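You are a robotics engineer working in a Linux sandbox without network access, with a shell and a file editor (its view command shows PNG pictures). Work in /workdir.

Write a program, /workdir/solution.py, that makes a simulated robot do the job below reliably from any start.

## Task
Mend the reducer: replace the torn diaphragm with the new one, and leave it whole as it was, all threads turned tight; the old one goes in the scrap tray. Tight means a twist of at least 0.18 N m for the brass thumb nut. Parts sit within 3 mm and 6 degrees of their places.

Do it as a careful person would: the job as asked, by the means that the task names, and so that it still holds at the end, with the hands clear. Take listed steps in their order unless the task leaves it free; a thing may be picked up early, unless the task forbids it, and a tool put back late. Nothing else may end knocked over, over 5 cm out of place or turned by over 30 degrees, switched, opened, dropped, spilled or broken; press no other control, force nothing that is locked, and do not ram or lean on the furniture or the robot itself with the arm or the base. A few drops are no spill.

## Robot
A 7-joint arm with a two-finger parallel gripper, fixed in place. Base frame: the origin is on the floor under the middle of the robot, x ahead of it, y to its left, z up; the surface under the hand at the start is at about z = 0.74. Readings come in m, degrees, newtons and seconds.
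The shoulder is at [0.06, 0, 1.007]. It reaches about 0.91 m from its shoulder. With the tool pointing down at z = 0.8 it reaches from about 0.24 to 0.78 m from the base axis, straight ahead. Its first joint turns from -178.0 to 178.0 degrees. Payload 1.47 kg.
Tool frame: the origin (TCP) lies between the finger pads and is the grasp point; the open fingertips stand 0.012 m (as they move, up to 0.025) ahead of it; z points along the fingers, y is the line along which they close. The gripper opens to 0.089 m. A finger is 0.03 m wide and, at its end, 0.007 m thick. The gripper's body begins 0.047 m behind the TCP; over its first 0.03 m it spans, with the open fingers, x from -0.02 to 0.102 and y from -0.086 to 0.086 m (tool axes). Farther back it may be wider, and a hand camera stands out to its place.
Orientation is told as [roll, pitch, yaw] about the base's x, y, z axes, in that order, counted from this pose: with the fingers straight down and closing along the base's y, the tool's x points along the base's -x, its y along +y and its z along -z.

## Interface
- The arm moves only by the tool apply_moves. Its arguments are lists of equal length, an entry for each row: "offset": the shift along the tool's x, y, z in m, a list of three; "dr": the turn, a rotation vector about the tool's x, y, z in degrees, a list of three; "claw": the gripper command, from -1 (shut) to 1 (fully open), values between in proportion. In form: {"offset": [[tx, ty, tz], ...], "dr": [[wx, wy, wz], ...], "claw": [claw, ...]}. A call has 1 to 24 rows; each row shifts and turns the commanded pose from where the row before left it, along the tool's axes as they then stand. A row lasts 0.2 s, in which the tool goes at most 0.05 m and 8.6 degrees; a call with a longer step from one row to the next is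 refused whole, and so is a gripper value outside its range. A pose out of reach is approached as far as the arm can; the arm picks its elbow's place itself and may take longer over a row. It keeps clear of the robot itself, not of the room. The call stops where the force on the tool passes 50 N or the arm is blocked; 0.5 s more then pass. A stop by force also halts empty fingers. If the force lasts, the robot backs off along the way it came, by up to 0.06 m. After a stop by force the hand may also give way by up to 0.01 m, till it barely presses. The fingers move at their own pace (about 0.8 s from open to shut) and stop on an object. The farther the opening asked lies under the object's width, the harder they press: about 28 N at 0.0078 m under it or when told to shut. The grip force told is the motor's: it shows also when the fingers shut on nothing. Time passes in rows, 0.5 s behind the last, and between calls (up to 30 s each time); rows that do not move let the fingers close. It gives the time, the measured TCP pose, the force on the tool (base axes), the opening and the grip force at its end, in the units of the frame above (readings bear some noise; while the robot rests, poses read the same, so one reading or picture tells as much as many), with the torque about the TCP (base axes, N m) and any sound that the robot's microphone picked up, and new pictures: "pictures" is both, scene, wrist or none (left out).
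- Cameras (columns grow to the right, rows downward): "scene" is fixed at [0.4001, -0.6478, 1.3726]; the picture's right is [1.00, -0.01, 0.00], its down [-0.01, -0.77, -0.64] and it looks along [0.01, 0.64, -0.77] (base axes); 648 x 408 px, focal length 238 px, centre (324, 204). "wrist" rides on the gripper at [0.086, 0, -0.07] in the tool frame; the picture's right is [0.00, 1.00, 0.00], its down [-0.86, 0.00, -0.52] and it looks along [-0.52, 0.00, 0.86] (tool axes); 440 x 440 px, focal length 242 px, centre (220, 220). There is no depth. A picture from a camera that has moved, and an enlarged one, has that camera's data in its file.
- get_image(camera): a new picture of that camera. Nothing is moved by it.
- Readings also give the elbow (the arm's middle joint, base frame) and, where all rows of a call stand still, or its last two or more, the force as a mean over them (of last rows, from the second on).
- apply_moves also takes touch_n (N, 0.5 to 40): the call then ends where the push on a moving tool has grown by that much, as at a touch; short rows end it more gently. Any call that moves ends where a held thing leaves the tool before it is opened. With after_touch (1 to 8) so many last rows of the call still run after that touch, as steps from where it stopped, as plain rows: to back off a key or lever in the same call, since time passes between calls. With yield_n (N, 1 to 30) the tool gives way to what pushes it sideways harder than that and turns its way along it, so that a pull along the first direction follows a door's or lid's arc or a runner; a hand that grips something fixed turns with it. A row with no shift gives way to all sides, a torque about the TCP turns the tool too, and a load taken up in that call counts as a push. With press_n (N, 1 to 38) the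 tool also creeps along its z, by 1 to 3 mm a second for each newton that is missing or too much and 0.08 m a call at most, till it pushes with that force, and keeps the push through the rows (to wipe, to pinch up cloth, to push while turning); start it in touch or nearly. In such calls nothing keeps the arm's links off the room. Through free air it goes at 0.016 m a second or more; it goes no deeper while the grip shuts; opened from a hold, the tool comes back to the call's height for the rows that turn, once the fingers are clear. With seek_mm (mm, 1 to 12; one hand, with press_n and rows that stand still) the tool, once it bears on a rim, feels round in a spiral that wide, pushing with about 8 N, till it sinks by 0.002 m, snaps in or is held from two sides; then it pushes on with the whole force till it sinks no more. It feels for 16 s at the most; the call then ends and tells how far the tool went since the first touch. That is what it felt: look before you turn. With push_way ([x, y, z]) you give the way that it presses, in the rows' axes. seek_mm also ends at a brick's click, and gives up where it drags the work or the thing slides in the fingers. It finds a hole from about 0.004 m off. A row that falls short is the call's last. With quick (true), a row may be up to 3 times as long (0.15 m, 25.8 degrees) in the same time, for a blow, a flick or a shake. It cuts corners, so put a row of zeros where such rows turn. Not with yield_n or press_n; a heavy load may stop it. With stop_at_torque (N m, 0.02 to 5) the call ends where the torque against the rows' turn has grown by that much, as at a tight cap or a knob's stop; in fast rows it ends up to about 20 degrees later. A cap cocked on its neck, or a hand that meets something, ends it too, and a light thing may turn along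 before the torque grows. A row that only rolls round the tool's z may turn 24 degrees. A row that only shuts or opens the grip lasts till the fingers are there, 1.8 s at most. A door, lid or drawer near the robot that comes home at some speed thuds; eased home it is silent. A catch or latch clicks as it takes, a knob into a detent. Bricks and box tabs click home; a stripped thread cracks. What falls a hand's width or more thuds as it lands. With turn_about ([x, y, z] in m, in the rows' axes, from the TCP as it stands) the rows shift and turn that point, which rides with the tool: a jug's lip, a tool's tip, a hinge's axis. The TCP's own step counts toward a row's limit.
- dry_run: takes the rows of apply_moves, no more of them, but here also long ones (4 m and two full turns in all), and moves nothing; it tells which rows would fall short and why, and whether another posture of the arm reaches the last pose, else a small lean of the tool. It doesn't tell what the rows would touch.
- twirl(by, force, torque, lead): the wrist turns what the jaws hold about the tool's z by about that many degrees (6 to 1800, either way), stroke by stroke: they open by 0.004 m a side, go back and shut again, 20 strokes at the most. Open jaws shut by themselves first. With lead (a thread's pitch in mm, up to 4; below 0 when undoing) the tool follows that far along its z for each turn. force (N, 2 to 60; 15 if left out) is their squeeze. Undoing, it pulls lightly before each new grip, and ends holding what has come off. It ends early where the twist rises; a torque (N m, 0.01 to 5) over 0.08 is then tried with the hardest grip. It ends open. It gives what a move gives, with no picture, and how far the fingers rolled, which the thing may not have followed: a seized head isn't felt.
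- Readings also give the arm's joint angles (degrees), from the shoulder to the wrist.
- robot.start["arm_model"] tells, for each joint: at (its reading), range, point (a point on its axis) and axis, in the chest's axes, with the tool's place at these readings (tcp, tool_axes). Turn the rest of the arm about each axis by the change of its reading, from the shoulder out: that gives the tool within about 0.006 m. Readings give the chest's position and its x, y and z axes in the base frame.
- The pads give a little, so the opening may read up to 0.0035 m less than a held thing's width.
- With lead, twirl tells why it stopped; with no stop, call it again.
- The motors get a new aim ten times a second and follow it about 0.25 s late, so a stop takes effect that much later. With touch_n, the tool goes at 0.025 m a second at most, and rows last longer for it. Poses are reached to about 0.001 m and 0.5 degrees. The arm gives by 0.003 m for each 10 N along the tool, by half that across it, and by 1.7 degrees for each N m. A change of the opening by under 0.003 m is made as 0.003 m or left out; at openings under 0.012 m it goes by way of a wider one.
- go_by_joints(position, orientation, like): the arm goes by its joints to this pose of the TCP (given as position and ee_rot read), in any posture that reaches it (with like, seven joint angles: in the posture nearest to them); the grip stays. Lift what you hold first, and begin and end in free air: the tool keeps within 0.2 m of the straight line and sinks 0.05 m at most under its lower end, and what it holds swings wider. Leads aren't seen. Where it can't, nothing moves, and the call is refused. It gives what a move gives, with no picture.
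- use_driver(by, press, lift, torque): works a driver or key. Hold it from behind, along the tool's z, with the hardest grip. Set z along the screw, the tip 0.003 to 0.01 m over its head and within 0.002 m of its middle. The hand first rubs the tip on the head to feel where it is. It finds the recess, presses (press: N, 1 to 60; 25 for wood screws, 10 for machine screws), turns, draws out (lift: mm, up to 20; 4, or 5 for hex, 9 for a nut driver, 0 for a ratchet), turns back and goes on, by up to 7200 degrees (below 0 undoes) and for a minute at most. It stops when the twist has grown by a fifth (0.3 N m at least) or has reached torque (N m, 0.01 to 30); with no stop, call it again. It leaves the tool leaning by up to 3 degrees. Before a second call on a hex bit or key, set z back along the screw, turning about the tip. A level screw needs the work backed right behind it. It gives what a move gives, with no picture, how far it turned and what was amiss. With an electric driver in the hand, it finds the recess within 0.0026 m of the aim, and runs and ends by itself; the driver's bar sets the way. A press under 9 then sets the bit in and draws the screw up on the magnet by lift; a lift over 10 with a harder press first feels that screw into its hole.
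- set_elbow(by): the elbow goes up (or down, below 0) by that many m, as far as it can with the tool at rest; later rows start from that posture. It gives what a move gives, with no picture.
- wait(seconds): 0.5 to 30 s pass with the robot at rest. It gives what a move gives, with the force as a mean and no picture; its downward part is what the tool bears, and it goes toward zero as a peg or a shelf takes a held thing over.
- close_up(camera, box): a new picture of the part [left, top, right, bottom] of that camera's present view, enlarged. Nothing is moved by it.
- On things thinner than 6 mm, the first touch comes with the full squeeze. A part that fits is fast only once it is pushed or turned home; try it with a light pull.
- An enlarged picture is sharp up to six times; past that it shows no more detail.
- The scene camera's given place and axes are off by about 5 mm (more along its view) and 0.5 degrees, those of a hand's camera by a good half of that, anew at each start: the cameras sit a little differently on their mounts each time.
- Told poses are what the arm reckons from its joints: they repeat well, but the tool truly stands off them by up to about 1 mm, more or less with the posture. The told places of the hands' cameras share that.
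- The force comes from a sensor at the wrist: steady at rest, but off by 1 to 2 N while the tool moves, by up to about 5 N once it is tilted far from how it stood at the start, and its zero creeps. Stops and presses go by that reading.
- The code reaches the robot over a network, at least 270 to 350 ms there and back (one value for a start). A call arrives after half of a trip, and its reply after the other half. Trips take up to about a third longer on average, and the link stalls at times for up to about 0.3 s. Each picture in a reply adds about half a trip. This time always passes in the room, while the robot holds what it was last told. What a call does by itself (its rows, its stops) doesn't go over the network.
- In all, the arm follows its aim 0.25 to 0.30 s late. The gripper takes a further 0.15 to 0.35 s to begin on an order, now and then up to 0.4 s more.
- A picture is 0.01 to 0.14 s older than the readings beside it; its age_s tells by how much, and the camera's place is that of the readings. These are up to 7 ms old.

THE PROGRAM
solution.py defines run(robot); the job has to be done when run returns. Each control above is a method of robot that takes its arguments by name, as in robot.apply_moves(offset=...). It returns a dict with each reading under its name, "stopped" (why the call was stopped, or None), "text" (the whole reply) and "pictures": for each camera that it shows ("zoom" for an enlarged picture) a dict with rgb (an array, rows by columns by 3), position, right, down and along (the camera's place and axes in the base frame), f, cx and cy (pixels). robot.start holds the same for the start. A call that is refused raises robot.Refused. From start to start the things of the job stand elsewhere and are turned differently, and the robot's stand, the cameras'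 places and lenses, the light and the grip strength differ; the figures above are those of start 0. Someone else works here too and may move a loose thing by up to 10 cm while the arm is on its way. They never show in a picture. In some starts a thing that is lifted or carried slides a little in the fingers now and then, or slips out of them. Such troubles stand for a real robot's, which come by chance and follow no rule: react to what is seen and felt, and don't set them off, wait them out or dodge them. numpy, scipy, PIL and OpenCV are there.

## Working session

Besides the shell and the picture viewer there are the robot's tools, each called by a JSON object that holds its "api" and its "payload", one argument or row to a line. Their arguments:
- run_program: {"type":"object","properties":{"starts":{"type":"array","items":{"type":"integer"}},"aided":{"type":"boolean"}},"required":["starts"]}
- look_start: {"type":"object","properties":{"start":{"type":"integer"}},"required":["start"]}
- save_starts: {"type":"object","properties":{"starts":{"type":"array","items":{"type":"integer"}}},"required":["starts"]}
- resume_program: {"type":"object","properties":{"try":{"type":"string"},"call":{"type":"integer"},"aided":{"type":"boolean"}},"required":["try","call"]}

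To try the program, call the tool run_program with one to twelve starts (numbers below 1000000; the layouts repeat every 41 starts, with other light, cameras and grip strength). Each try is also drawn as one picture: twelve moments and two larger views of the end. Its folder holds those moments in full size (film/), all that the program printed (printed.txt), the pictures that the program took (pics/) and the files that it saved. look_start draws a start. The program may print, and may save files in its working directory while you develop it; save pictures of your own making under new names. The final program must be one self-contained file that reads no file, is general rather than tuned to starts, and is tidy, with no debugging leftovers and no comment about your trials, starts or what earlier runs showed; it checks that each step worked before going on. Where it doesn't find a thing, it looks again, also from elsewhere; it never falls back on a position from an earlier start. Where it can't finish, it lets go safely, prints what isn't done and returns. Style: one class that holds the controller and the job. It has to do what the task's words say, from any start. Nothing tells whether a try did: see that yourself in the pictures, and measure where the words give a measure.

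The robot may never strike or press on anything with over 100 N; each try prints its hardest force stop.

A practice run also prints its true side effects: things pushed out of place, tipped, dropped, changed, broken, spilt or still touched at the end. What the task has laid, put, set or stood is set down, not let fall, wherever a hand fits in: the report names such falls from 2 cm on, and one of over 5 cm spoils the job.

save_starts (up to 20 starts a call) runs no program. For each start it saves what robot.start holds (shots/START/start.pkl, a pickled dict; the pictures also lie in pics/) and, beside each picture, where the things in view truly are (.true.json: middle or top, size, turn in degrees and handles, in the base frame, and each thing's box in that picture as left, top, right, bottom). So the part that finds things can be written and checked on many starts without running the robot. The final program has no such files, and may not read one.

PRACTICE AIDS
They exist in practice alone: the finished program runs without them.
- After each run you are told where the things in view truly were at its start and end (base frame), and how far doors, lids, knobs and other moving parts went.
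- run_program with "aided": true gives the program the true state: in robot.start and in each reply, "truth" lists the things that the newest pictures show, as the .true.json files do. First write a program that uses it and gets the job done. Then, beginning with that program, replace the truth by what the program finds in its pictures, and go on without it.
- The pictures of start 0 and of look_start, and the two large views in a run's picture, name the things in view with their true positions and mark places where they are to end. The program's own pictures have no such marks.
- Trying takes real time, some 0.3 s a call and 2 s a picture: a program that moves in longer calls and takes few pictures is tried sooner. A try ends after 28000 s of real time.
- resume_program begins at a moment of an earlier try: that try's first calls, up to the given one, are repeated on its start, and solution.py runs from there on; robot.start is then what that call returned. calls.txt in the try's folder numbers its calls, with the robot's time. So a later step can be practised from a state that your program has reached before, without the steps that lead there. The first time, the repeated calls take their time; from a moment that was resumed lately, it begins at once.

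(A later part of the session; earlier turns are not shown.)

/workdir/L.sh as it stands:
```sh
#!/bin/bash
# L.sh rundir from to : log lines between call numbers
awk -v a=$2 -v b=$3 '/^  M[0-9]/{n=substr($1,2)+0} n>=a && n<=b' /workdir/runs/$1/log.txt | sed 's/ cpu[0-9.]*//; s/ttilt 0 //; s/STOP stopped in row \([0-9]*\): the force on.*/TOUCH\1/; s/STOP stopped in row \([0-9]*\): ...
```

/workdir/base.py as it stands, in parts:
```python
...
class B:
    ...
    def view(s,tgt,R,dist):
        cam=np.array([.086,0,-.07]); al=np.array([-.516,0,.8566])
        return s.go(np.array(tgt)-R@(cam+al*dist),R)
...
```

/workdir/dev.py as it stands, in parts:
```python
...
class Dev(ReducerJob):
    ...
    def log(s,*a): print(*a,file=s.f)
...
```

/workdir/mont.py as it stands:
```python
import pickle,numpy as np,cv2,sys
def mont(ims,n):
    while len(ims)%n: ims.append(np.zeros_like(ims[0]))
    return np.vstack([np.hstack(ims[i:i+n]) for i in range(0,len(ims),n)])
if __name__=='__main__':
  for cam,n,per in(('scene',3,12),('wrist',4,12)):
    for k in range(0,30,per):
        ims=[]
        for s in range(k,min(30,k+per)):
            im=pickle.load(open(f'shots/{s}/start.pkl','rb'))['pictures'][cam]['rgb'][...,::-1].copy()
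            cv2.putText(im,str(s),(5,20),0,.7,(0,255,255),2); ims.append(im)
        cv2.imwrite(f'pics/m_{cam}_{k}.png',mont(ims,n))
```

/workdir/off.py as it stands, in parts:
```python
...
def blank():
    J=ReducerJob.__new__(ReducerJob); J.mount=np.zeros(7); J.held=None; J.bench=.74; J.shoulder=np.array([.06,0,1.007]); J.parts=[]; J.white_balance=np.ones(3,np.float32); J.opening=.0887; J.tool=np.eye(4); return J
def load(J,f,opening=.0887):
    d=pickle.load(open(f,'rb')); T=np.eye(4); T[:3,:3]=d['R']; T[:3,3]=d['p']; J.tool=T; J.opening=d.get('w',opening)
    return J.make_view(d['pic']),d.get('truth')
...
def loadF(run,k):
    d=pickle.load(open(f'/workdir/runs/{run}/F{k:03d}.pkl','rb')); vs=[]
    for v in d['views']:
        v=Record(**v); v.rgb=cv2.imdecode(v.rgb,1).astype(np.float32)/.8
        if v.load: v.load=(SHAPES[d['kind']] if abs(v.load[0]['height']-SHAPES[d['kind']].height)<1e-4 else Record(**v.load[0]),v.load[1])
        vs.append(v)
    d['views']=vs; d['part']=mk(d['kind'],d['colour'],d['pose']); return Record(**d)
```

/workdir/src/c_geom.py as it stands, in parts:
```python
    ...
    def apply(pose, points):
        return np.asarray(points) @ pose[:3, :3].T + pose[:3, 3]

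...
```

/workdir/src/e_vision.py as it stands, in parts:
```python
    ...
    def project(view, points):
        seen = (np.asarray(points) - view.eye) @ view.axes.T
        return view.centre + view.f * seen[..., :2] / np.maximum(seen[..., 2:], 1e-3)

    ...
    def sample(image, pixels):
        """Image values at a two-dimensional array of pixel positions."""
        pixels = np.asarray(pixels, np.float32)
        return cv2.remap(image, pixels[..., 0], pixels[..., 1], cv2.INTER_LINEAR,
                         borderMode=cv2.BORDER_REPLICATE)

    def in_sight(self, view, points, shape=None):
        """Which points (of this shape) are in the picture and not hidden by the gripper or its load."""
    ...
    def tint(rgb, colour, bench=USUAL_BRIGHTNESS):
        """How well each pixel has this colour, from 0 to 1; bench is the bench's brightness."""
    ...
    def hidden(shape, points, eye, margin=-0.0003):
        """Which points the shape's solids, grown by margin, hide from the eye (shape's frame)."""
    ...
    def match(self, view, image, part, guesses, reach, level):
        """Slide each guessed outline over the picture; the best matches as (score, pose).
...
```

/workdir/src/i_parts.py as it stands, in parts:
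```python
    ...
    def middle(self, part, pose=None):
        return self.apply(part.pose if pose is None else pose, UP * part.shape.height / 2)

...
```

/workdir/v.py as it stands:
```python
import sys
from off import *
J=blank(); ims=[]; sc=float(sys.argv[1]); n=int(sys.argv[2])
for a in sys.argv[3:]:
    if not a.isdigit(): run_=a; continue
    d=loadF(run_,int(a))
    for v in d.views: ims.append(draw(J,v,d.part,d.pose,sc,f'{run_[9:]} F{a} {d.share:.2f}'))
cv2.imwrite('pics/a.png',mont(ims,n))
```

View /workdir/pics/a.png

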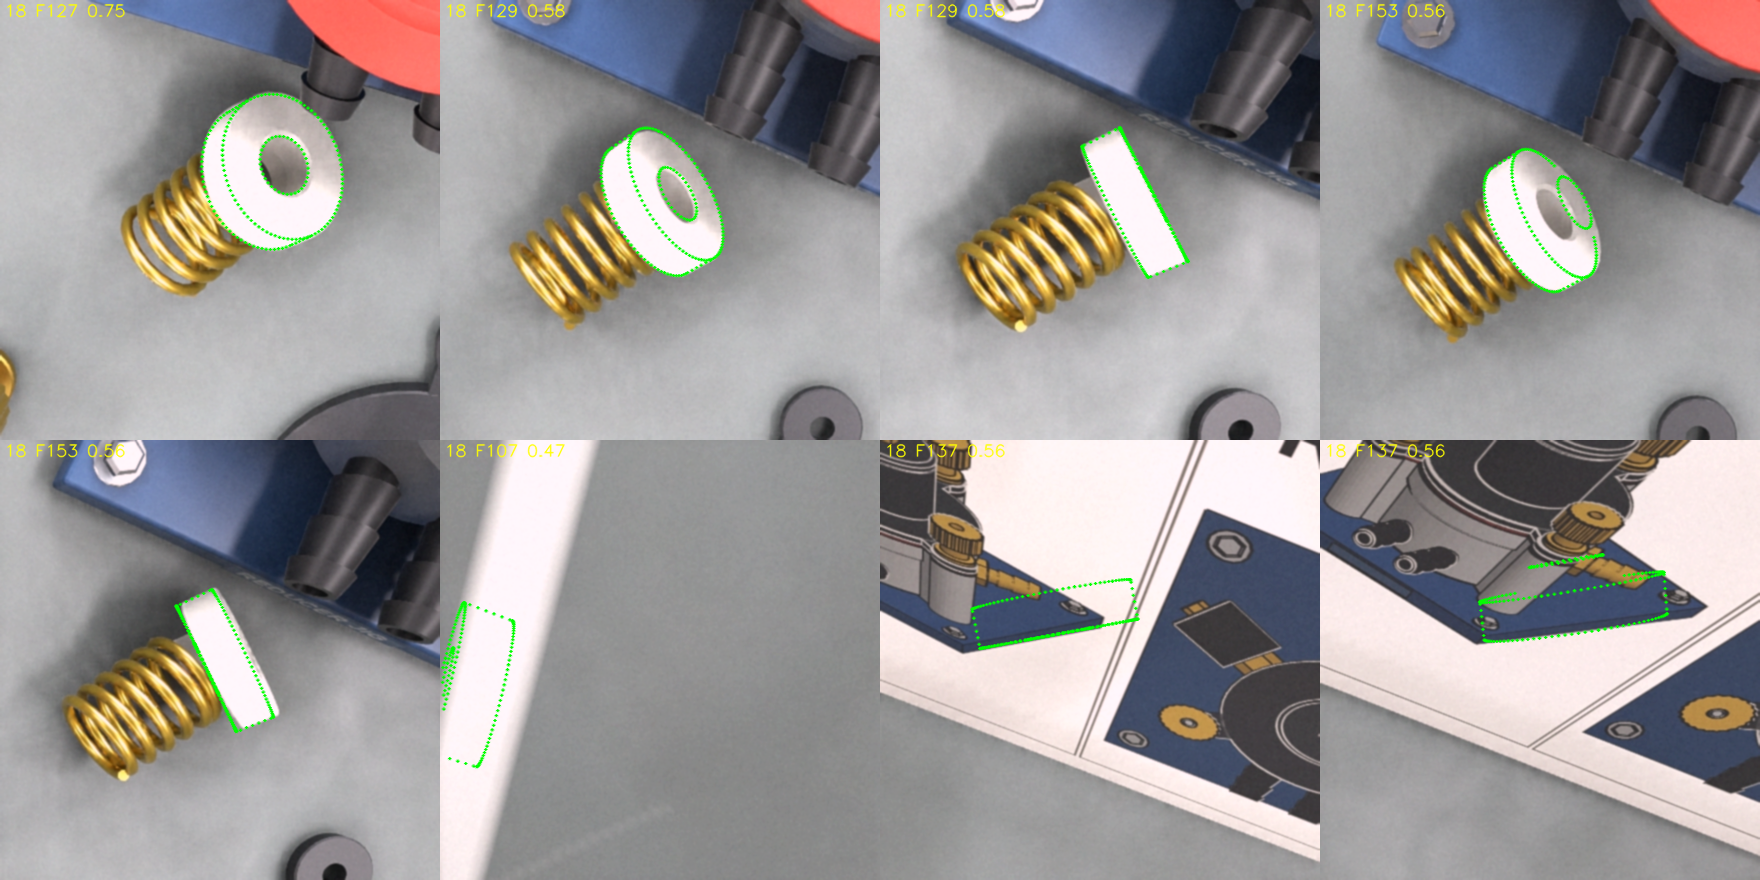

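```bash
cd /workdir && ./L.sh 023_start18 410 424 200 | tail -22; echo; ./L.sh 023_start23 380 625 190 | grep -v "travel<" | head -150
```

```text
M410 t866 feel<carry p[.5748,.2247,.8208] r[-.1,-.3,-154.7] F[.3,-.2,.1] Mz-.01 w.0445 g0 j[-1,1,-2]  
M411 t868 carry<insert p[.5748,.2247,.8208] r[-.1,-.3,-154.7] F[.4,-.1,.0] Mz.00 w.0000 g23 j[-1,1,-2]  
M412 t870 lose_load<check_load p[.5748,.2247,.8208] r[-.1,-.3,-154.7] F[.5,-.1,.2] Mz.00 w.0000 g22 j[-1,1,-2]  
SLIP spring seat at [-85.5,25.5,54.8] ERR [10.1,-3.0,45.3] ttilt 117 z[.733,.78] w .0
M414 t874 lose_load<lose_load p[.5748,.2247,.8208] r[-.1,-.3,-154.7] F[.5,-.1,.2] Mz.00 w.0000 g23 j[-1,1,-2]  
M415 t875 lose_load<lose_load p[.5748,.2247,.8208] r[-.1,-.3,-154.7] F[.6,-.1,.1] Mz-.01 w.0101 g0 j[-1,1,-2]  
SETBACK the spring seat slipped out of the fingers call 415
M416 t877 travel<locate p[.5747,.2241,.8921] r[-.1,-.2,-154.7] F[-.1,-.3,-.4] Mz.00 w.0101 g0 j[-1,0,-2]  
M417 t879 travel<locate p[.5394,.2098,.9747] r[.1,20.1,-156.6] F[.1,-.2,.1] Mz.04 w.0887 g0 j[-1,0,0]  
F102 examine seat with spring sh .53 p[564.5,229.1,842.1] tilt 8.2 ERR [3.8,6.0,92.5] ttilt 117 z[.733,.78]
NOCOLOUR spring seat
F103 examine seat sh .64 p[561.6,224.9,774.4] tilt 51.1 ERR [1.9,-2.1,22.1] ttilt 117 z[.733,.78]
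M421 t890 travel<examine p[.5256,.2053,.9213] r[.3,19.8,-156.0] F[-.2,-.2,.0] Mz.03 w.0887 g0 j[-1,0,0]  
M423 t892 travel<examine p[.4717,.3241,.9224] r[-.2,19.9,-156.0] F[.0,-.5,.0] Mz.04 w.0887 g0 j[6,-10,23]  
F104 resolve seat sh .62 p[569.6,218.5,761.0] tilt 117.3 ERR [-.3,-.8,.6] ttilt 117 z[.733,.78]
F105 resolve seat sh .62 p[569.6,218.4,761.0] tilt 117.3 ERR [-.3,-.8,.5] ttilt 117 z[.733,.78]

M380 t873 release<wind p[.6792,-.0018,.8421] r[.2,-.1,-45.1] F[.1,-.4,.1] Mz-.01 w.0328 g0 j[34,-25,-120]  
M381 t877 swing<wind p[.679,-.002,.8457] r[.0,.0,44.6] F[.3,.0,.0] Mz.00 w.0328 g0 j[-15,10,129]  
M382 t878 wind<unscrew p[.6797,-.0024,.8416] r[.0,.0,44.7] F[.0,.0,-.1] Mz.00 w.0328 g0 j[-14,10,128]  
M383 t880 grip<unscrew p[.6796,-.0023,.8418] r[.0,.0,44.6] F[-.7,.3,.1] Mz-.01 w.0248 g28 j[-14,10,128]  
M384 t884 swing<turn_nut p[.6795,-.0019,.8427] r[.1,-.1,-45.0] F[-2.1,1.2,-2.2] Mz-.01 w.0248 g28 j[34,-25,-120]  
M385 t886 comes_off<unscrew p[.6794,-.0019,.8427] r[.2,-.2,-45.2] F[1.0,.3,-8.3] Mz.00 w.0248 g28 j[34,-25,-120]  
M386 t889 release<wind p[.6795,-.0019,.8428] r[.2,-.2,-45.3] F[.1,-.3,-.1] Mz.00 w.0328 g0 j[34,-25,-120]  
M387 t892 swing<wind p[.6798,-.0019,.8458] r[-.1,-.2,44.5] F[.1,-.1,.0] Mz.00 w.0328 g0 j[-15,10,128]  
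M388 t894 wind<unscrew p[.6789,-.0025,.8423] r[.0,-.2,44.6] F[.1,-.4,.1] Mz.00 w.0328 g0 j[-15,10,128]  
M389 t895 grip<unscrew p[.6792,-.0027,.8426] r[-.1,-.2,44.6] F[.9,-.8,.0] Mz.01 w.0248 g28 j[-15,10,128]  
M390 t899 swing<turn_nut p[.6793,-.0018,.8438] r[.0,-.1,-45.0] F[-1.5,1.8,-.4] Mz.00 w.0248 g28 j[34,-25,-120]  
M391 t901 comes_off<unscrew p[.6793,-.0015,.8469] r[.1,-.3,-45.3] F[.2,-.3,-.6] Mz-.01 w.0248 g28 j[34,-25,-120]  
M392 t904 comes_off<unscrew p[.6792,-.0017,.8486] r[.1,-.3,-45.3] F[.1,-.4,-.7] Mz.00 w.0248 g28 j[34,-25,-120]  
M393 t906 comes_off<unscrew p[.6792,-.0017,.851] r[.1,-.3,-45.3] F[.0,-.4,-.6] Mz.00 w.0248 g28 j[34,-24,-120]  
M394 t911 carry<carry p[.5626,-.1386,.7834] r[-.2,-.4,167.0] F[.2,-.3,-.4] Mz.00 w.0248 g28 j[4,-3,0]  
M395 t912 carry<carry p[.5599,-.1409,.7826] r[-.2,-.5,164.3] F[.2,-.4,-.6] Mz-.01 w.0248 g28 j[4,-2,1]  
M396 t914 carry<carry p[.5602,-.1411,.7871] r[-.2,-.5,164.4] F[.3,-.3,-.8] Mz.00 w.0248 g28 j[4,-2,1]  
F69 check_grip nut sh .97 p[559.1,-140.8,753.8] tilt 1.5 ERR [-1.3,-.1,-.7] ttilt 1 z[.754,.78] band [-1.5,.1,14.8] d [-1.0,.1,.2] rot [.1,1.8,-.2]
M398 t916 set_down<park p[.5618,-.1405,.7783] r[.4,-1.9,164.3] F[.5,-.3,-.7] Mz.00 w.0248 g28 j[3,-3,2]  
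M399 t918 set_down<park p[.5619,-.1402,.7729] r[.4,-1.9,164.3] F[.1,.0,.1] Mz.00 w.0248 g28 j[3,-3,2] TOUCH9
M400 t920 release<set_down p[.5619,-.1401,.7729] r[.4,-1.9,164.3] F[.3,.0,-.2] Mz.00 w.0348 g0 j[3,-3,2]  
F70 measure nut sh .93 p[559.4,-140.5,729.8] tilt .0 ERR [-.4,-.7,-9.7] z[.74,.765]
F71 measure nut sh .87 p[559.5,-140.0,739.6] tilt 1.2 ERR [-.2,-.2,.1] z[.74,.765]
F72 settle nut sh .92 p[559.8,-140.2,739.6] tilt .0 ERR [-.1,-.3,.1] z[.74,.765]
STEP remove cover call 406 t 931.5
F73 measure cover sh .80 p[709.6,49.3,799.5] tilt .0 ERR [-.7,-.6,-1.0] yaw -.1 z[.8,.855]
F74 measure cover sh .76 p[710.0,49.6,800.0] tilt .5 ERR [-.5,-.4,-.4] yaw -.1 z[.8,.855]
F75 settle cover sh .72 p[709.7,49.6,799.9] tilt .0 ERR [-.5,-.4,-.6] yaw -.1 z[.8,.855]
M414 t948 reach_down<pick p[.7103,.049,.8416] r[-.2,.3,-175.5] F[.0,-.2,-.1] Mz.00 w.0576 g0 j[11,-9,4]  
M415 t950 grip<pick p[.7102,.0491,.8417] r[-.2,.3,-175.5] F[.0,-.4,-.1] Mz.00 w.0476 g28 j[11,-9,4]  
M416 t952 feel<pick p[.7102,.0491,.8417] r[-.2,.3,-175.5] F[.0,-.3,.1] Mz-.02 w.0476 g27 j[11,-9,4]  
M417 t954 pick<take p[.7102,.0491,.8453] r[-.2,.3,-175.5] F[.3,-.1,-1.5] Mz.00 w.0476 g28 j[11,-8,4]  
M418 t961 pick<take p[.7101,.0491,.8451] r[-.2,.3,-175.5] F[.2,-.1,-1.5] Mz.00 w.0476 g28 j[11,-8,4]  
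M419 t963 pick<take p[.71,.0492,.8489] r[-.2,.3,-175.5] F[.2,-.2,-1.8] Mz.00 w.0476 g27 j[11,-8,4]  
M420 t970 pick<take p[.71,.0492,.8493] r[-.2,.3,-175.5] F[.2,-.1,-1.9] Mz.00 w.0476 g27 j[11,-8,4]  
M421 t973 pick<take p[.7103,.0492,.8533] r[-.2,.3,-175.5] F[.2,-.2,-2.0] Mz.00 w.0476 g28 j[11,-8,4]  
M422 t975 pick<take p[.7098,.0491,.8577] r[-.2,.3,-175.5] F[.4,-.3,-1.7] Mz-.01 w.0476 g28 j[11,-8,4]  
M423 t977 pick<take p[.7101,.0492,.8907] r[-.2,.3,-175.5] F[.3,.0,-1.9] Mz.00 w.0476 g27 j[12,-8,4]  
M424 t982 carry<carry p[.5094,.0447,.7918] r[.2,.1,-175.6] F[.2,-.2,-1.8] Mz.00 w.0476 g28 j[12,-5,5]  
M425 t983 carry<carry p[.5096,.0447,.7944] r[.2,.0,-175.6] F[.2,.0,-2.0] Mz.00 w.0476 g28 j[12,-5,5]  
F76 check_grip cover sh .73 p[508.7,44.2,753.0] tilt .4 ERR [-.6,-.6,.5] yaw -.1 z[.752,.808] band [-.9,.2,11.4] d [-.5,.2,-.4] rot [-.2,.2,-.1]
M427 t985 set_down<park p[.5112,.0449,.7868] r[.2,.0,-175.6] F[.2,-.3,-1.9] Mz.00 w.0476 g27 j[12,-6,5]  
M428 t988 set_down<park p[.5114,.0452,.782] r[.1,.1,-175.6] F[-.2,-.2,.4] Mz.01 w.0476 g28 j[12,-6,5] TOUCH9
M429 t989 release<set_down p[.5114,.0452,.7821] r[.1,.1,-175.6] F[.2,-.1,.1] Mz.00 w.0572 g0 j[12,-6,5]  
F77 measure cover sh .95 p[510.9,44.6,739.3] tilt .0 ERR [-.4,-.4,-.2] yaw -.3 z[.74,.795]
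F78 measure cover sh .89 p[511.1,45.0,740.0] tilt .3 ERR [-.3,-.0,.6] yaw -.2 z[.74,.795]
F79 settle cover sh .84 p[511.0,45.0,740.0] tilt .0 ERR [-.2,-.0,.5] yaw -.2 z[.74,.795]
STEP remove spring seat call 435 t 1000.4
F80 measure seat with spring sh .96 p[708.5,49.6,794.1] tilt .0 ERR [-.5,-.4,-7.4] z[.801,.816]
F81 measure seat with spring sh .98 p[708.9,50.0,800.7] tilt .2 ERR [-.1,-.0,-.8] z[.801,.816]
F82 settle seat with spring sh .96 p[708.8,49.9,800.7] tilt .0 ERR [-.2,-.0,-.8] z[.801,.816]
M444 t1016 reach_down<pick p[.7085,.0509,.8286] r[.0,.3,-175.6] F[.2,-.2,-.1] Mz-.01 w.0460 g0 j[11,-9,5]  
M445 t1018 grip<pick p[.7084,.0506,.8288] r[-.3,.0,-175.5] F[.4,-.4,-.1] Mz-.01 w.0368 g28 j[11,-9,4]  
M446 t1020 feel<pick p[.7084,.0506,.8288] r[-.3,.0,-175.6] F[.3,-.2,-.2] Mz-.01 w.0368 g28 j[11,-9,4]  
M447 t1022 pick<take p[.7084,.0504,.8321] r[-.3,.0,-175.5] F[.2,-.3,-.6] Mz-.01 w.0368 g28 j[11,-8,4]  
M448 t1024 pick<take p[.7085,.0503,.8362] r[-.3,.0,-175.5] F[.2,-.2,-.4] Mz-.01 w.0368 g28 j[11,-8,4]  
M449 t1027 pick<take p[.7082,.0503,.8403] r[-.3,.0,-175.5] F[.4,-.4,-.6] Mz-.01 w.0368 g28 j[11,-8,4]  
M450 t1030 pick<take p[.708,.0502,.8448] r[-.3,.0,-175.5] F[.1,.0,-.7] Mz-.01 w.0368 g28 j[11,-8,4]  
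M451 t1031 pick<take p[.7089,.0502,.8573] r[-.3,.0,-175.5] F[.2,-.5,-.5] Mz-.01 w.0368 g28 j[11,-8,4]  
M452 t1032 carry<set_down p[.7002,.0451,.8559] r[-.2,.1,-176.3] F[.2,.0,-.8] Mz.00 w.0368 g28 j[11,-8,4]  
M453 t1033 carry<set_down p[.7004,.0453,.856] r[-.2,.1,-176.2] F[.3,-.2,-.3] Mz-.01 w.0448 g0 j[11,-8,4]  
M454 t1034 feel<carry p[.7004,.0453,.856] r[-.2,.1,-176.2] F[.3,-.1,-.2] Mz-.01 w.0448 g0 j[11,-8,4]  
M455 t1036 carry<set_down p[.7004,.0453,.856] r[-.2,.1,-176.2] F[.3,-.2,-.3] Mz-.01 w.0000 g16 j[11,-8,4]  
M456 t1039 lose_load<check_load p[.7004,.0453,.856] r[-.2,.1,-176.2] F[.3,-.2,-.3] Mz-.01 w.0000 g16 j[11,-8,4]  
SLIP spring seat at [-8.9,-4.2,88.7] ERR [92.6,-36.8,88.4] ttilt 180 z[.74,.755] w .0
M458 t1042 lose_load<lose_load p[.7004,.0453,.856] r[-.2,.1,-176.2] F[.4,-.2,-.3] Mz-.01 w.0000 g16 j[11,-8,4]  
M459 t1044 lose_load<lose_load p[.7004,.0453,.856] r[-.2,.1,-176.2] F[.4,-.1,-.4] Mz-.01 w.0080 g0 j[11,-8,4]  
SETBACK the spring seat slipped out of the fingers call 459
F83 examine seat with spring sh .63 p[617.7,76.7,784.8] tilt 21.9 ERR [14.0,-1.6,44.7] ttilt 180 z[.74,.755]
NOCOLOUR spring seat
F84 examine seat sh .99 p[604.8,76.3,750.9] tilt 178.8 ERR [-1.4,.4,-3.6] ttilt 180 z[.74,.755]
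F85 resolve seat sh .94 p[605.8,75.5,754.4] tilt 179.6 ERR [-.3,-.5,-.1] ttilt 180 z[.74,.755]
F86 resolve seat sh .93 p[605.8,75.5,754.4] tilt 179.7 ERR [-.3,-.6,-.1] ttilt 180 z[.74,.755]
M473 t1077 reach_down<pick p[.597,.0745,.7664] r[.1,-.1,-171.8] F[.1,-.4,.0] Mz.00 w.0456 g0 j[14,-12,8]  
M474 t1079 grip<pick p[.5971,.0745,.7666] r[.1,-.1,-171.8] F[.2,-.4,.1] Mz-.01 w.0360 g28 j[14,-12,8]  
M475 t1084 carry<carry p[.4734,-.0722,.7759] r[.5,56.8,108.4] F[.3,.3,-.8] Mz-.04 w.0360 g28 j[-31,-74,153]  
M476 t1086 carry<carry p[.4738,-.0719,.7808] r[.4,56.7,108.4] F[-.2,.3,-.9] Mz.00 w.0360 g28 j[-31,-74,152]  
F87 check_grip seat sh .81 p[477.9,-86.3,780.9] tilt 121.4 ERR [.0,-1.2,-1.0] ttilt 123 z[.752,.804] band [8.5,.5,17.4] d [-.3,.5,.2] rot [.0,1.8,.0]
M478 t1088 set_down<park p[.4739,-.0725,.7727] r[-.3,55.4,107.2] F[.1,.1,-1.0] Mz-.02 w.0360 g28 j[-30,-74,153]  
M479 t1091 set_down<park p[.4748,-.0722,.766] r[-.3,55.4,107.3] F[.0,.4,-.5] Mz-.01 w.0360 g28 j[-30,-74,154] TOUCH10
M480 t1092 release<set_down p[.4747,-.0723,.766] r[-.3,55.4,107.2] F[.0,.1,-1.0] Mz.00 w.0456 g0 j[-30,-74,154]  
F88 examine seat sh .96 p[481.5,-113.6,752.7] tilt 172.4 ERR [-.4,-.7,-1.7] ttilt 180 z[.74,.755]
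M486 t1106 take_posture<travel p[.4428,-.079,1.0136] r[-.2,20.0,168.3] F[.4,-.3,-.5] Mz.01 w.0888 g0 j[40,37,-29]  
M490 t1112 take_posture<travel p[.4391,-.103,.9346] r[.2,20.0,164.7] F[.3,-.3,-.4] Mz.00 w.0888 g0 j[50,45,-33]  
F89 resolve seat sh .94 p[481.2,-114.9,754.6] tilt 179.8 ERR [-.5,-1.1,.1] ttilt 180 z[.74,.755]
F90 resolve seat sh .95 p[481.3,-114.9,754.6] tilt 178.9 ERR [-.6,-1.1,.1] ttilt 180 z[.74,.755]
M494 t1122 take_posture<travel p[.4728,.0207,.9349] r[.1,20.0,164.6] F[.5,-.7,-.5] Mz.02 w.0456 g0 j[-42,-40,50]  
M497 t1132 reach_down<pick p[.4938,-.1148,.7702] r[-.2,-31.9,180.0] F[.3,-.1,.7] Mz-.01 w.0456 g0 j[-49,25,-31]  
M498 t1135 grip<pick p[.4937,-.1149,.7704] r[-.2,-31.9,179.9] F[.1,-.1,.8] Mz-.01 w.0368 g28 j[-49,25,-31]  
M499 t1138 carry<set_down p[.4763,-.0764,.8053] r[.4,45.3,117.7] F[.5,.0,-1.2] Mz-.03 w.0368 g27 j[-70,58,39]  
M500 t1140 carry<set_down p[.4762,-.0766,.8053] r[.3,45.4,117.6] F[.3,-.2,-.8] Mz-.02 w.0448 g0 j[-70,58,39]  
M501 t1141 feel<carry p[.4762,-.0765,.8053] r[.3,45.3,117.6] F[.2,-.1,-.9] Mz-.02 w.0448 g0 j[-70,58,39]  
M502 t1143 carry<set_down p[.4762,-.0765,.8053] r[.3,45.3,117.6] F[.2,-.1,-.8] Mz-.01 w.0000 g22 j[-70,58,39]  
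M503 t1146 lose_load<check_load p[.4762,-.0765,.8053] r[.3,45.3,117.6] F[.3,.0,-.8] Mz-.02 w.0000 g22 j[-70,58,39]  
SLIP spring seat at [-227.4,-138.0,50.5] ERR [-4.6,-2.9,40.9] ttilt 180 z[.74,.755] w .0
M505 t1149 lose_load<lose_load p[.4762,-.0765,.8053] r[.3,45.4,117.6] F[.3,-.1,-.8] Mz-.02 w.0000 g22 j[-70,58,39]  
M506 t1151 lose_load<lose_load p[.4762,-.0765,.8053] r[.3,45.3,117.6] F[.3,-.1,-.7] Mz-.02 w.0100 g0 j[-70,58,39]  
SETBACK the spring seat slipped out of the fingers call 506
M509 t1160 take_posture<travel p[.4758,-.0768,.9348] r[.4,45.3,117.9] F[-.1,.0,-.8] Mz.00 w.0884 g0 j[69,-7,73]  
F91 examine seat sh .99 p[489.6,-97.0,752.6] tilt 174.4 ERR [-.4,-.8,-1.8] ttilt 180 z[.74,.755]
F92 resolve seat sh .94 p[489.2,-97.3,754.3] tilt 179.7 ERR [-.8,-.5,-.2] ttilt 180 z[.74,.755]
F93 resolve seat sh .94 p[489.2,-97.3,754.3] tilt 179.8 ERR [-.8,-.5,-.2] ttilt 180 z[.74,.755]
M521 t1186 reach_down<pick p[.4937,-.1094,.7703] r[.1,-32.0,107.4] F[.6,-.5,.1] Mz.03 w.0460 g0 j[13,19,35]  
M522 t1188 grip<pick p[.4937,-.1093,.7707] r[.0,-32.0,107.4] F[.6,-.5,.2] Mz.04 w.0364 g27 j[13,19,35]  
M523 t1193 carry<carry p[.4011,-.0218,.7805] r[.2,57.0,113.4] F[.3,.1,-1.0] Mz-.05 w.0364 g27 j[25,-79,162]  
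M524 t1194 carry<carry p[.4018,-.021,.7848] r[.2,57.0,113.4] F[.1,-.1,-1.2] Mz-.02 w.0364 g27 j[25,-79,161]  
F94 check_grip seat sh .88 p[407.8,-35.2,771.0] tilt 90.5 ERR [.5,-1.5,-.1] ttilt 91 z[.747,.795] band [-.5,.0,24.6] d [-1.0,.0,-.3] rot [.0,.6,-.6]
M526 t1196 set_down<park p[.4019,-.0223,.7787] r[-.7,56.2,112.7] F[.3,-.2,-.7] Mz-.03 w.0364 g27 j[24,-80,162]  
M527 t1199 set_down<park p[.4018,-.0222,.7719] r[-.7,56.2,112.7] F[.3,.2,-1.0] Mz-.03 w.0364 g28 j[27,-81,163] TOUCH10
M528 t1200 release<set_down p[.4018,-.0223,.7719] r[-.7,56.2,112.7] F[.2,.1,-.9] Mz-.03 w.0464 g0 j[27,-81,163]  
F95 examine seat sh 1.00 p[417.0,-31.0,754.6] tilt 89.5 ERR [-.1,.1,-4.4] ttilt 90 z[.733,.785]
F96 resolve seat sh .86 p[416.9,-30.8,757.7] tilt 89.9 ERR [-.1,.3,-1.3] ttilt 90 z[.733,.785]
F97 resolve seat sh .84 p[416.9,-30.8,757.6] tilt 89.9 ERR [-.1,.3,-1.4] ttilt 90 z[.733,.785]
M539 t1225 reach_down<pick p[.4224,-.0432,.772] r[.2,-32.1,113.2] F[.7,.1,.3] Mz.05 w.0460 g0 j[-41,41,16]  
M540 t1227 grip<pick p[.4224,-.0431,.772] r[.2,-32.0,113.3] F[.6,.1,.3] Mz.05 w.0360 g28 j[-41,41,16]  
M541 t1231 carry<carry p[.4049,-.0269,.7835] r[.1,56.9,113.8] F[.5,.2,-1.1] Mz-.07 w.0360 g28 j[-17,-76,159]  
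M542 t1232 carry<carry p[.4038,-.0281,.7787] r[.2,56.9,113.8] F[.3,.3,-1.1] Mz-.05 w.0360 g28 j[-17,-77,160]  
F98 check_grip seat sh .97 p[409.4,-41.3,764.5] tilt 1.0 ERR [.9,-1.1,-1.0] ttilt 1 z[.765,.781] band [.1,.1,17.0] d [-.4,.1,.3] rot [-.0,2.0,.2]
M544 t1234 set_down<park p[.4039,-.0276,.7726] r[.2,54.9,113.4] F[.6,.1,-1.0] Mz-.06 w.0360 g27 j[-17,-77,160]  
M545 t1237 set_down<park p[.4032,-.0274,.7662] r[.1,54.8,113.4] F[.1,.4,-.5] Mz-.03 w.0360 g28 j[-17,-77,161] TOUCH10
M546 t1238 release<set_down p[.4032,-.0275,.7662] r[.1,54.8,113.4] F[.4,.2,-.9] Mz-.06 w.0460 g0 j[-17,-77,161]  
F99 measure seat sh .99 p[409.0,-39.6,747.2] tilt .0 ERR [-.0,.4,7.7] z[.74,.755]
M551 t1247 take_posture<travel p[.3704,-.0359,.9345] r[.2,17.4,173.6] F[.4,-.4,-.5] Mz.01 w.0460 g0 j[-44,-50,38]  
F100 measure seat sh .98 p[408.4,-39.6,739.6] tilt .3 ERR [-.7,.3,.1] z[.74,.755]
F101 settle seat sh .95 p[408.3,-39.6,739.5] tilt .0 ERR [-.8,.3,.0] z[.74,.755]
STEP remove_spring spring call 554 t 1253.4
M557 t1260 take_posture<travel p[.408,-.0401,.9294] r[.3,-.1,173.6] F[.3,-.2,-.1] Mz.00 w.0884 g0 j[0,0,0]  
F102 examine spring sh .42 p[539.5,148.9,774.6] tilt 147.8 ERR [-116.6,200.0,7.9] ttilt 90 z[.736,.771]
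F103 resolve spring sh .37 p[542.4,167.0,730.3] tilt 14.3 ERR [-21.8,238.4,-9.2] ttilt 90 z[.736,.771]
F105 examine spring sh .24 p[525.9,63.4,746.0] tilt 26.3 ERR [-129.0,102.9,5.5] ttilt 90 z[.736,.771]
F106 examine spring sh .36 p[567.5,-147.6,753.6] tilt 157.0 ERR [-53.5,-100.1,-14.2] ttilt 90 z[.736,.771]
F107 resolve spring sh .24 p[555.7,-139.0,745.6] tilt 42.8 ERR [-44.9,-104.1,2.6] ttilt 90 z[.736,.771]
F108 resolve spring sh .23 p[555.8,-139.1,745.7] tilt 42.6 ERR [-44.9,-104.0,2.8] ttilt 90 z[.736,.771]
F109 examine spring sh .65 p[473.7,188.3,718.8] tilt 26.9 ERR [-191.0,218.0,-21.8] ttilt 90 z[.736,.771]
F110 resolve spring sh .27 p[466.4,172.3,732.8] tilt 17.0 ERR [-63.4,274.3,-6.9] ttilt 90 z[.736,.771]
F112 examine spring sh .38 p[542.6,160.2,755.6] tilt 148.3 ERR [-112.9,211.2,-11.1] ttilt 90 z[.736,.771]
F113 resolve spring sh .34 p[541.0,169.1,723.1] tilt 23.9 ERR [-17.8,238.9,-17.1] ttilt 90 z[.736,.771]
F115 examine spring sh .27 p[555.7,177.7,726.5] tilt 44.4 ERR [-115.6,229.4,-16.8] ttilt 90 z[.736,.771]
F116 examine spring sh .50 p[546.3,150.2,781.9] tilt 159.4 ERR [-79.5,216.9,13.9] ttilt 90 z[.736,.771]
F117 resolve spring sh .38 p[541.6,170.7,724.2] tilt 24.8 ERR [-20.6,239.7,-16.2] ttilt 90 z[.736,.771]
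F119 examine spring sh .52 p[650.4,-49.8,743.1] tilt 96.1 ERR [3.9,-5.0,-12.5] ttilt 90 z[.736,.771]
F120 resolve spring sh .47 p[627.4,-67.5,751.5] tilt 89.1 ERR [.5,.7,-2.3] ttilt 90 z[.736,.771]
F121 resolve spring sh .48 p[627.5,-67.6,751.4] tilt 88.3 ERR [.5,.6,-2.1] ttilt 90 z[.736,.771]
M603 t1352 reach_down<pick p[.6472,-.0464,.7747] r[.1,-.3,-132.3] F[.3,-.4,-.2] Mz.00 w.0368 g0 j[8,-7,-47] TOUCH12
M604 t1353 reach_down<pick p[.6473,-.0462,.776] r[.2,-.3,-132.4] F[.3,-.4,-.5] Mz.00 w.0364 g0 j[8,-7,-47]  
SETBACK something is in the way of the spring call 604
F122 examine spring sh .61 p[625.8,-68.7,739.7] tilt 99.6 ERR [-1.0,-.9,-16.8] ttilt 90 z[.736,.771]
F123 resolve spring sh .50 p[627.4,-67.6,751.6] tilt 88.9 ERR [.4,.5,-2.1] ttilt 90 z[.736,.771]
F124 resolve spring sh .49 p[627.4,-67.6,751.5] tilt 88.1 ERR [.5,.5,-2.0] ttilt 90 z[.736,.771]
M617 t1382 reach_down<pick p[.6463,-.0464,.7743] r[.0,-.2,-132.6] F[-.2,-.3,.5] Mz.02 w.0376 g1 j[10,-9,-46] TOUCH13
```

```bash
cd /workdir && cat > t9.py <<'EOF'
import sys,re,os
from off import *
J=blank()
def colours(part): return [part.colour]+['brass']*(part.kind=='seat with spring')
def fill(view,part,pose):
    shape=part.shape
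    steps=np.linspace(-1,1,50)*(np.hypot(shape.radius,shape.height/2)+0.006)
    grid=J.middle(part,pose)+np.stack(np.meshgrid(steps,steps),axis=-1)@view.axes[:2]
    to=np.linalg.inv(pose); beyond,eye=J.apply(to,2*grid-view.eye),J.apply(to,view.eye)
    inside,rim,near=(J.hidden(shape,beyond,eye,m) for m in (-0.0005,0.0015,0.005))
    seen=J.in_sight(view,grid,shape); inside&=seen; near&=seen&~rim
    rgb=J.sample(view.rgb,J.project(view,grid))
    if inside.sum()<20 or near.sum()<20: return (0,0,0,0)
    b=np.median(rgb[near].mean(axis=-1))
    t=np.max([J.tint(rgb,c,b) for c in colours(part)],axis=0)
    u=np.max([J.tint(rgb,c) for c in colours(part)],axis=0)
    return t[inside].mean(),t[near].mean(),u[inside].mean(),u[near].mean()
rows=[]
for d in sorted(glob.glob('runs/0[12]*')):
    run=os.path.basename(d)
    if int(run[:3])<19: continue
    for l in open(d+'/log.txt'):
        m=re.match(r'F(\d+) (examine|resolve|measure|settle) (.*?) sh (\S+) .*ERR (\[.*?\])',l)
        if not m or float(m[4])<.3: continue
        try: F=loadF(run,int(m[1]))
        except Exception as e: continue
        e=np.linalg.norm(eval(m[5]))
        r=[fill(v,F.part,F.pose) for v in F.views]
        rows.append((run,int(m[1]),m[2],F.kind,F.colour,len(F.views),float(m[4]),e,r))
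pickle.dump(rows,open('t9.pkl','wb'))
EOF
time python3 t9.py; cat > t9b.py <<'EOF'
import pickle,numpy as np
rows=pickle.load(open('t9.pkl','rb'))
for kc in sorted({(r[3],r[4]) for r in rows}):
  for stage in ('examine','measure1','two'):
    for good in (1,0):
        rs=[r for r in rows if (r[3],r[4])==kc and (r[7]<(45 if r[5]==1 else 6))==good and (stage=='two' if r[5]==2 else stage==('examine' if r[2]=='examine' else 'measure1'))]
        if not rs: continue
        a=np.array([r[8][0] for r in rs]); sh=np.array([r[6] for r in rs])
        q=lambda x: np.percentile(x,[0,5,50] if good else [50,95,100]).round(2)
        print(kc,stage,'GOOD' if good else 'bad ',len(rs),'sh',q(sh),'rel',q(a[:,0]-a[:,1]),'abs',q(a[:,2]-a[:,3]),'in',q(a[:,2]))
EOF
python3 t9b.py
```

```text
('cover', 'black') examine GOOD 1 sh [0.86 0.86 0.86] rel [0.74 0.74 0.74] abs [0.51 0.51 0.51] in [0.96 0.96 0.96]
('cover', 'black') measure1 GOOD 52 sh [0.7  0.76 0.84] rel [-0.    0.01  0.2 ] abs [0.24 0.34 0.54] in [0.64 0.87 0.96]
('cover', 'black') two GOOD 105 sh [0.65 0.67 0.77] rel [-0.    0.02  0.22] abs [0.25 0.33 0.54] in [0.64 0.85 0.96]
('diaphragm', 'brown') examine GOOD 3 sh [0.6  0.6  0.61] rel [0.54 0.54 0.54] abs [0.54 0.54 0.54] in [0.64 0.64 0.66]
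('diaphragm', 'brown') measure1 GOOD 27 sh [0.59 0.61 0.69] rel [0.74 0.74 0.77] abs [0.74 0.74 0.77] in [0.76 0.76 0.77]
('diaphragm', 'brown') two GOOD 60 sh [0.56 0.57 0.68] rel [0.58 0.74 0.76] abs [0.58 0.74 0.76] in [0.73 0.76 0.78]
('diaphragm', 'brown') two bad  2 sh [0.46 0.46 0.46] rel [0.54 0.54 0.55] abs [0.54 0.54 0.55] in [0.65 0.65 0.65]
('diaphragm', 'red') examine GOOD 25 sh [0.52 0.53 0.6 ] rel [0.44 0.52 0.57] abs [0.44 0.52 0.57] in [0.54 0.66 0.68]
('diaphragm', 'red') examine bad  1 sh [0.36 0.36 0.36] rel [-0.14 -0.14 -0.14] abs [-0.14 -0.14 -0.14] in [0.11 0.11 0.11]
('diaphragm', 'red') measure1 GOOD 31 sh [0.43 0.48 0.67] rel [0.55 0.7  0.8 ] abs [0.55 0.7  0.8 ] in [0.56 0.76 0.81]
('diaphragm', 'red') measure1 bad  1 sh [0.53 0.53 0.53] rel [-0.05 -0.05 -0.05] abs [-0.05 -0.05 -0.05] in [0.01 0.01 0.01]
('diaphragm', 'red') two GOOD 112 sh [0.38 0.54 0.67] rel [0.54 0.57 0.8 ] abs [0.54 0.57 0.8 ] in [0.56 0.75 0.82]
('diaphragm', 'red') two bad  19 sh [0.53 0.58 0.59] rel [0.56 0.57 0.58] abs [0.56 0.57 0.58] in [0.68 0.69 0.69]
('nut', 'brass') examine GOOD 29 sh [0.44 0.5  0.88] rel [0.36 0.42 0.94] abs [0.36 0.42 0.94] in [0.36 0.42 0.94]
('nut', 'brass') examine bad  3 sh [0.37 0.58 0.6 ] rel [0.55 0.61 0.61] abs [0.55 0.61 0.61] in [0.61 0.78 0.8 ]
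('nut', 'brass') measure1 GOOD 172 sh [0.61 0.69 0.92] rel [0.28 0.9  0.96] abs [0.28 0.9  0.96] in [0.28 0.9  0.96]
('nut', 'brass') two GOOD 390 sh [0.35 0.75 0.87] rel [0.37 0.92 0.95] abs [0.37 0.92 0.95] in [0.37 0.92 0.95]
('nut', 'brass') two bad  18 sh [0.6  0.64 0.64] rel [0.68 0.84 0.9 ] abs [0.68 0.84 0.9 ] in [0.82 0.86 0.9 ]
('seat', 'white') examine GOOD 41 sh [0.61 0.63 0.7 ] rel [-0.38 -0.36  0.52] abs [-0.56 -0.36  0.68] in [0.   0.   0.68]
('seat', 'white') examine bad  266 sh [0.69 0.94 1.  ] rel [0.   0.66 0.77] abs [0.31 0.65 0.76] in [0.97 1.   1.  ]
('seat', 'white') measure1 GOOD 14 sh [0.56 0.81 1.  ] rel [0.25 0.25 0.31] abs [-0.14 -0.04  0.29] in [0.27 0.27 0.32]
('seat', 'white') measure1 bad  4 sh [0.86 0.87 0.87] rel [0.94 0.94 0.95] abs [0.65 0.78 0.8 ] in [0.65 0.78 0.8 ]
('seat', 'white') two GOOD 56 sh [0.56 0.59 0.66] rel [0.75 0.75 0.77] abs [0.72 0.73 0.82] in [0.72 0.73 0.83]
('seat', 'white') two bad  97 sh [0.4  0.84 0.91] rel [0.28 0.94 0.94] abs [0.27 0.75 0.8 ] in [0.33 0.97 1.  ]
('seat with spring', 'white') examine GOOD 55 sh [0.42 0.45 1.  ] rel [0.   0.12 0.72] abs [0.12 0.16 0.73] in [0.22 0.27 0.75]
('seat with spring', 'white') examine bad  171 sh [0.44 0.72 0.92] rel [0.28 0.64 0.79] abs [0.25 0.61 0.79] in [0.66 1.   1.  ]
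('seat with spring', 'white') measure1 GOOD 52 sh [0.59 0.6  0.91] rel [0.54 0.59 0.63] abs [0.28 0.5  0.59] in [0.53 0.56 0.59]
('seat with spring', 'white') two GOOD 188 sh [0.36 0.49 0.8 ] rel [0.2  0.58 0.72] abs [0.21 0.43 0.61] in [0.32 0.56 0.62]
('seat with spring', 'white') two bad  17 sh [0.33 0.4  0.42] rel [0.42 0.58 0.59] abs [0.4  0.51 0.52] in [0.55 0.66 0.66]
('spring', 'brass') examine GOOD 63 sh [0.3  0.43 0.72] rel [0.18 0.47 0.75] abs [0.18 0.47 0.75] in [0.35 0.57 0.78]
('spring', 'brass') examine bad  214 sh [0.44 0.79 0.95] rel [0.5  0.94 0.97] abs [0.5  0.94 0.97] in [0.97 1.   1.  ]
('spring', 'brass') measure1 GOOD 11 sh [0.83 0.86 1.  ] rel [0.41 0.42 0.43] abs [0.41 0.42 0.43] in [0.41 0.42 0.43]
('spring', 'brass') two GOOD 126 sh [0.34 0.38 0.5 ] rel [0.42 0.43 0.71] abs [0.42 0.43 0.71] in [0.42 0.43 0.71]
('spring', 'brass') two bad  49 sh [0.33 0.4  0.41] rel [0.53 0.65 0.72] abs [0.53 0.65 0.72] in [0.99 1.   1.  ]
real	0m37.130s
user	0m35.239s
sys	0m1.496s
```

```bash
cd /workdir && cat > t9b.py <<'EOF'
import pickle,numpy as np
rows=pickle.load(open('t9.pkl','rb'))
seen=set()
for r in rows:
    if int(r[0][:3])<22 or r[5]!=2 or r[2] not in('resolve',): continue
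    if not ('seat' in r[3] or r[3] in('spring','nut')): continue
    a=np.array(r[8]); key=(r[0],r[3],round(r[6],1),round(r[7]/20),round(a[0,0]-a[0,1],1))
    if key in seen: continue
    seen.add(key)
    if r[7]<6 or (a[:,0]-a[:,1]).min()>.25: print(r[0],r[1],r[3],'sh',r[6],'err %.0f'%r[7],'rel',(a[:,0]-a[:,1]).round(2),'in',a[:,0].round(2))
EOF
python3 t9b.py
```

```text
022_start18 37 nut sh 0.47 err 0 rel [0.94 0.34] in [0.94 0.34]
022_start18 38 nut sh 0.87 err 1 rel [0.94 0.32] in [0.94 0.32]
022_start18 157 seat with spring sh 0.9 err 1 rel [0.6  0.73] in [0.6  0.73]
022_start18 206 seat sh 0.32 err 264 rel [0.65 0.41] in [0.96 0.73]
022_start18 207 seat sh 0.31 err 264 rel [0.65 0.42] in [0.96 0.75]
022_start18 244 seat sh 0.65 err 311 rel [0.92 0.81] in [0.93 0.82]
022_start18 245 seat sh 0.56 err 311 rel [0.91 0.82] in [0.92 0.82]
022_start18 355 seat sh 0.53 err 311 rel [0.9  0.81] in [0.92 0.81]
022_start18 385 seat sh 0.62 err 158 rel [0.39 0.4 ] in [0.39 0.4 ]
022_start18 386 seat sh 0.43 err 155 rel [0.36 0.41] in [0.36 0.41]
022_start18 411 seat sh 0.73 err 394 rel [0.36 0.36] in [0.7 0.7]
022_start19 58 seat with spring sh 0.96 err 2 rel [0.63 0.77] in [0.65 0.89]
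022_start20 40 nut sh 0.56 err 4 rel [0.39 0.97] in [0.39 0.97]
022_start20 41 nut sh 0.83 err 2 rel [0.4  0.97] in [0.4  0.97]
022_start20 64 nut sh 0.61 err 16 rel [0.4  0.76] in [0.4  0.96]
022_start21 93 seat sh 0.95 err 1 rel [0.86 0.81] in [0.88 0.84]
022_start21 119 spring sh 0.3 err 198 rel [0.64 0.56] in [0.99 1.  ]
022_start21 122 spring sh 0.42 err 2 rel [0.71 0.76] in [0.71 0.76]
022_start21 123 spring sh 0.52 err 1 rel [0.7  0.75] in [0.7  0.75]
022_start21 160 spring sh 0.3 err 251 rel [0.56 0.86] in [0.56 0.86]
022_start21 199 spring sh 0.37 err 328 rel [0.51 0.56] in [1. 1.]
022_start21 207 spring sh 0.3 err 54 rel [0.6 0.8] in [0.6  0.83]
022_start21 231 spring sh 0.3 err 201 rel [0.35 0.56] in [0.99 1.  ]
022_start21 269 spring sh 0.31 err 244 rel [0.72 0.79] in [0.72 0.79]
022_start21 360 spring sh 0.3 err 198 rel [0.53 0.66] in [0.99 1.  ]
022_start21 413 spring sh 0.35 err 329 rel [0.51 0.57] in [1.   0.99]
022_start21 448 spring sh 0.36 err 198 rel [0.63 0.54] in [0.99 0.99]
023_start18 37 nut sh 0.47 err 2 rel [0.94 0.34] in [0.94 0.34]
023_start18 38 nut sh 0.9 err 1 rel [0.94 0.33] in [0.94 0.33]
023_start18 104 seat sh 0.62 err 1 rel [0.77 0.56] in [0.97 0.83]
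023_start18 168 seat sh 0.31 err 112 rel [0.25 0.77] in [0.47 0.81]
023_start18 169 seat sh 0.51 err 111 rel [0.57 0.84] in [0.59 0.84]
023_start18 182 seat sh 0.66 err 1 rel [0.76 0.54] in [0.98 0.82]
023_start18 195 seat with spring sh 0.33 err 223 rel [0.58 0.56] in [0.58 0.56]
023_start18 216 seat sh 0.42 err 313 rel [0.45 0.5 ] in [0.69 0.74]
023_start18 314 seat sh 0.55 err 105 rel [0.32 0.8 ] in [0.32 0.8 ]
023_start18 315 seat sh 0.34 err 109 rel [0.31 0.81] in [0.32 0.82]
023_start18 445 seat sh 0.53 err 110 rel [0.65 0.84] in [0.65 0.84]
023_start18 446 seat sh 0.52 err 110 rel [0.65 0.84] in [0.65 0.84]
023_start18 493 seat sh 0.39 err 314 rel [0.44 0.51] in [0.68 0.73]
023_start18 517 seat sh 0.68 err 1 rel [0.75 0.55] in [0.97 0.83]
023_start18 662 seat sh 0.31 err 307 rel [0.64 0.48] in [0.96 0.88]
023_start20 37 nut sh 0.51 err 1 rel [0.94 0.34] in [0.94 0.34]
023_start20 38 nut sh 0.8 err 2 rel [0.93 0.32] in [0.93 0.32]
023_start20 42 nut sh 0.93 err 1 rel [0.94 0.96] in [0.94 0.96]
023_start21 32 nut sh 0.6 err 9 rel [0.84 0.84] in [0.84 0.93]
023_start21 33 nut sh 0.87 err 0 rel [0.92 0.93] in [0.92 0.93]
023_start21 36 nut sh 0.45 err 1 rel [0.99 0.87] in [0.99 0.87]
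023_start21 37 nut sh 0.84 err 1 rel [0.99 0.88] in [0.99 0.88]
023_start23 37 nut sh 0.57 err 0 rel [0.85 0.97] in [0.85 0.97]
023_start23 38 nut sh 0.87 err 0 rel [0.84 0.95] in [0.84 0.95]
023_start23 41 nut sh 0.35 err 1 rel [0.61 0.95] in [0.64 0.95]
023_start23 42 nut sh 0.53 err 2 rel [0.62 0.92] in [0.65 0.96]
023_start23 52 nut sh 0.48 err 2 rel [0.96 0.33] in [0.96 0.33]
023_start23 53 nut sh 0.83 err 2 rel [0.95 0.31] in [0.95 0.31]
023_start23 56 nut sh 0.64 err 15 rel [0.9  0.63] in [0.9  0.64]
023_start23 57 nut sh 0.87 err 1 rel [0.93 0.55] in [0.93 0.55]
023_start23 85 seat sh 0.94 err 1 rel [0.76 0.69] in [0.85 0.88]
023_start23 96 seat sh 0.86 err 1 rel [0.97 0.72] in [0.99 0.73]
023_start23 97 seat sh 0.84 err 1 rel [0.97 0.72] in [0.99 0.73]
023_start23 103 spring sh 0.37 err 240 rel [0.54 0.9 ] in [0.54 0.91]
023_start23 113 spring sh 0.34 err 240 rel [0.51 0.6 ] in [0.51 0.88]
023_start23 120 spring sh 0.47 err 2 rel [0.72 0.53] in [0.77 0.8 ]
023_start23 127 spring sh 0.39 err 2 rel [0.67 0.48] in [0.75 0.77]
023_start23 144 spring sh 0.34 err 1 rel [0.67 0.53] in [0.76 0.79]
```

```bash
cd /workdir && python3 v.py .7 6 022_start18 244 411 385 023_start18 169 445 216 38 023_start23 120 144
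```

```text
(no output)
```

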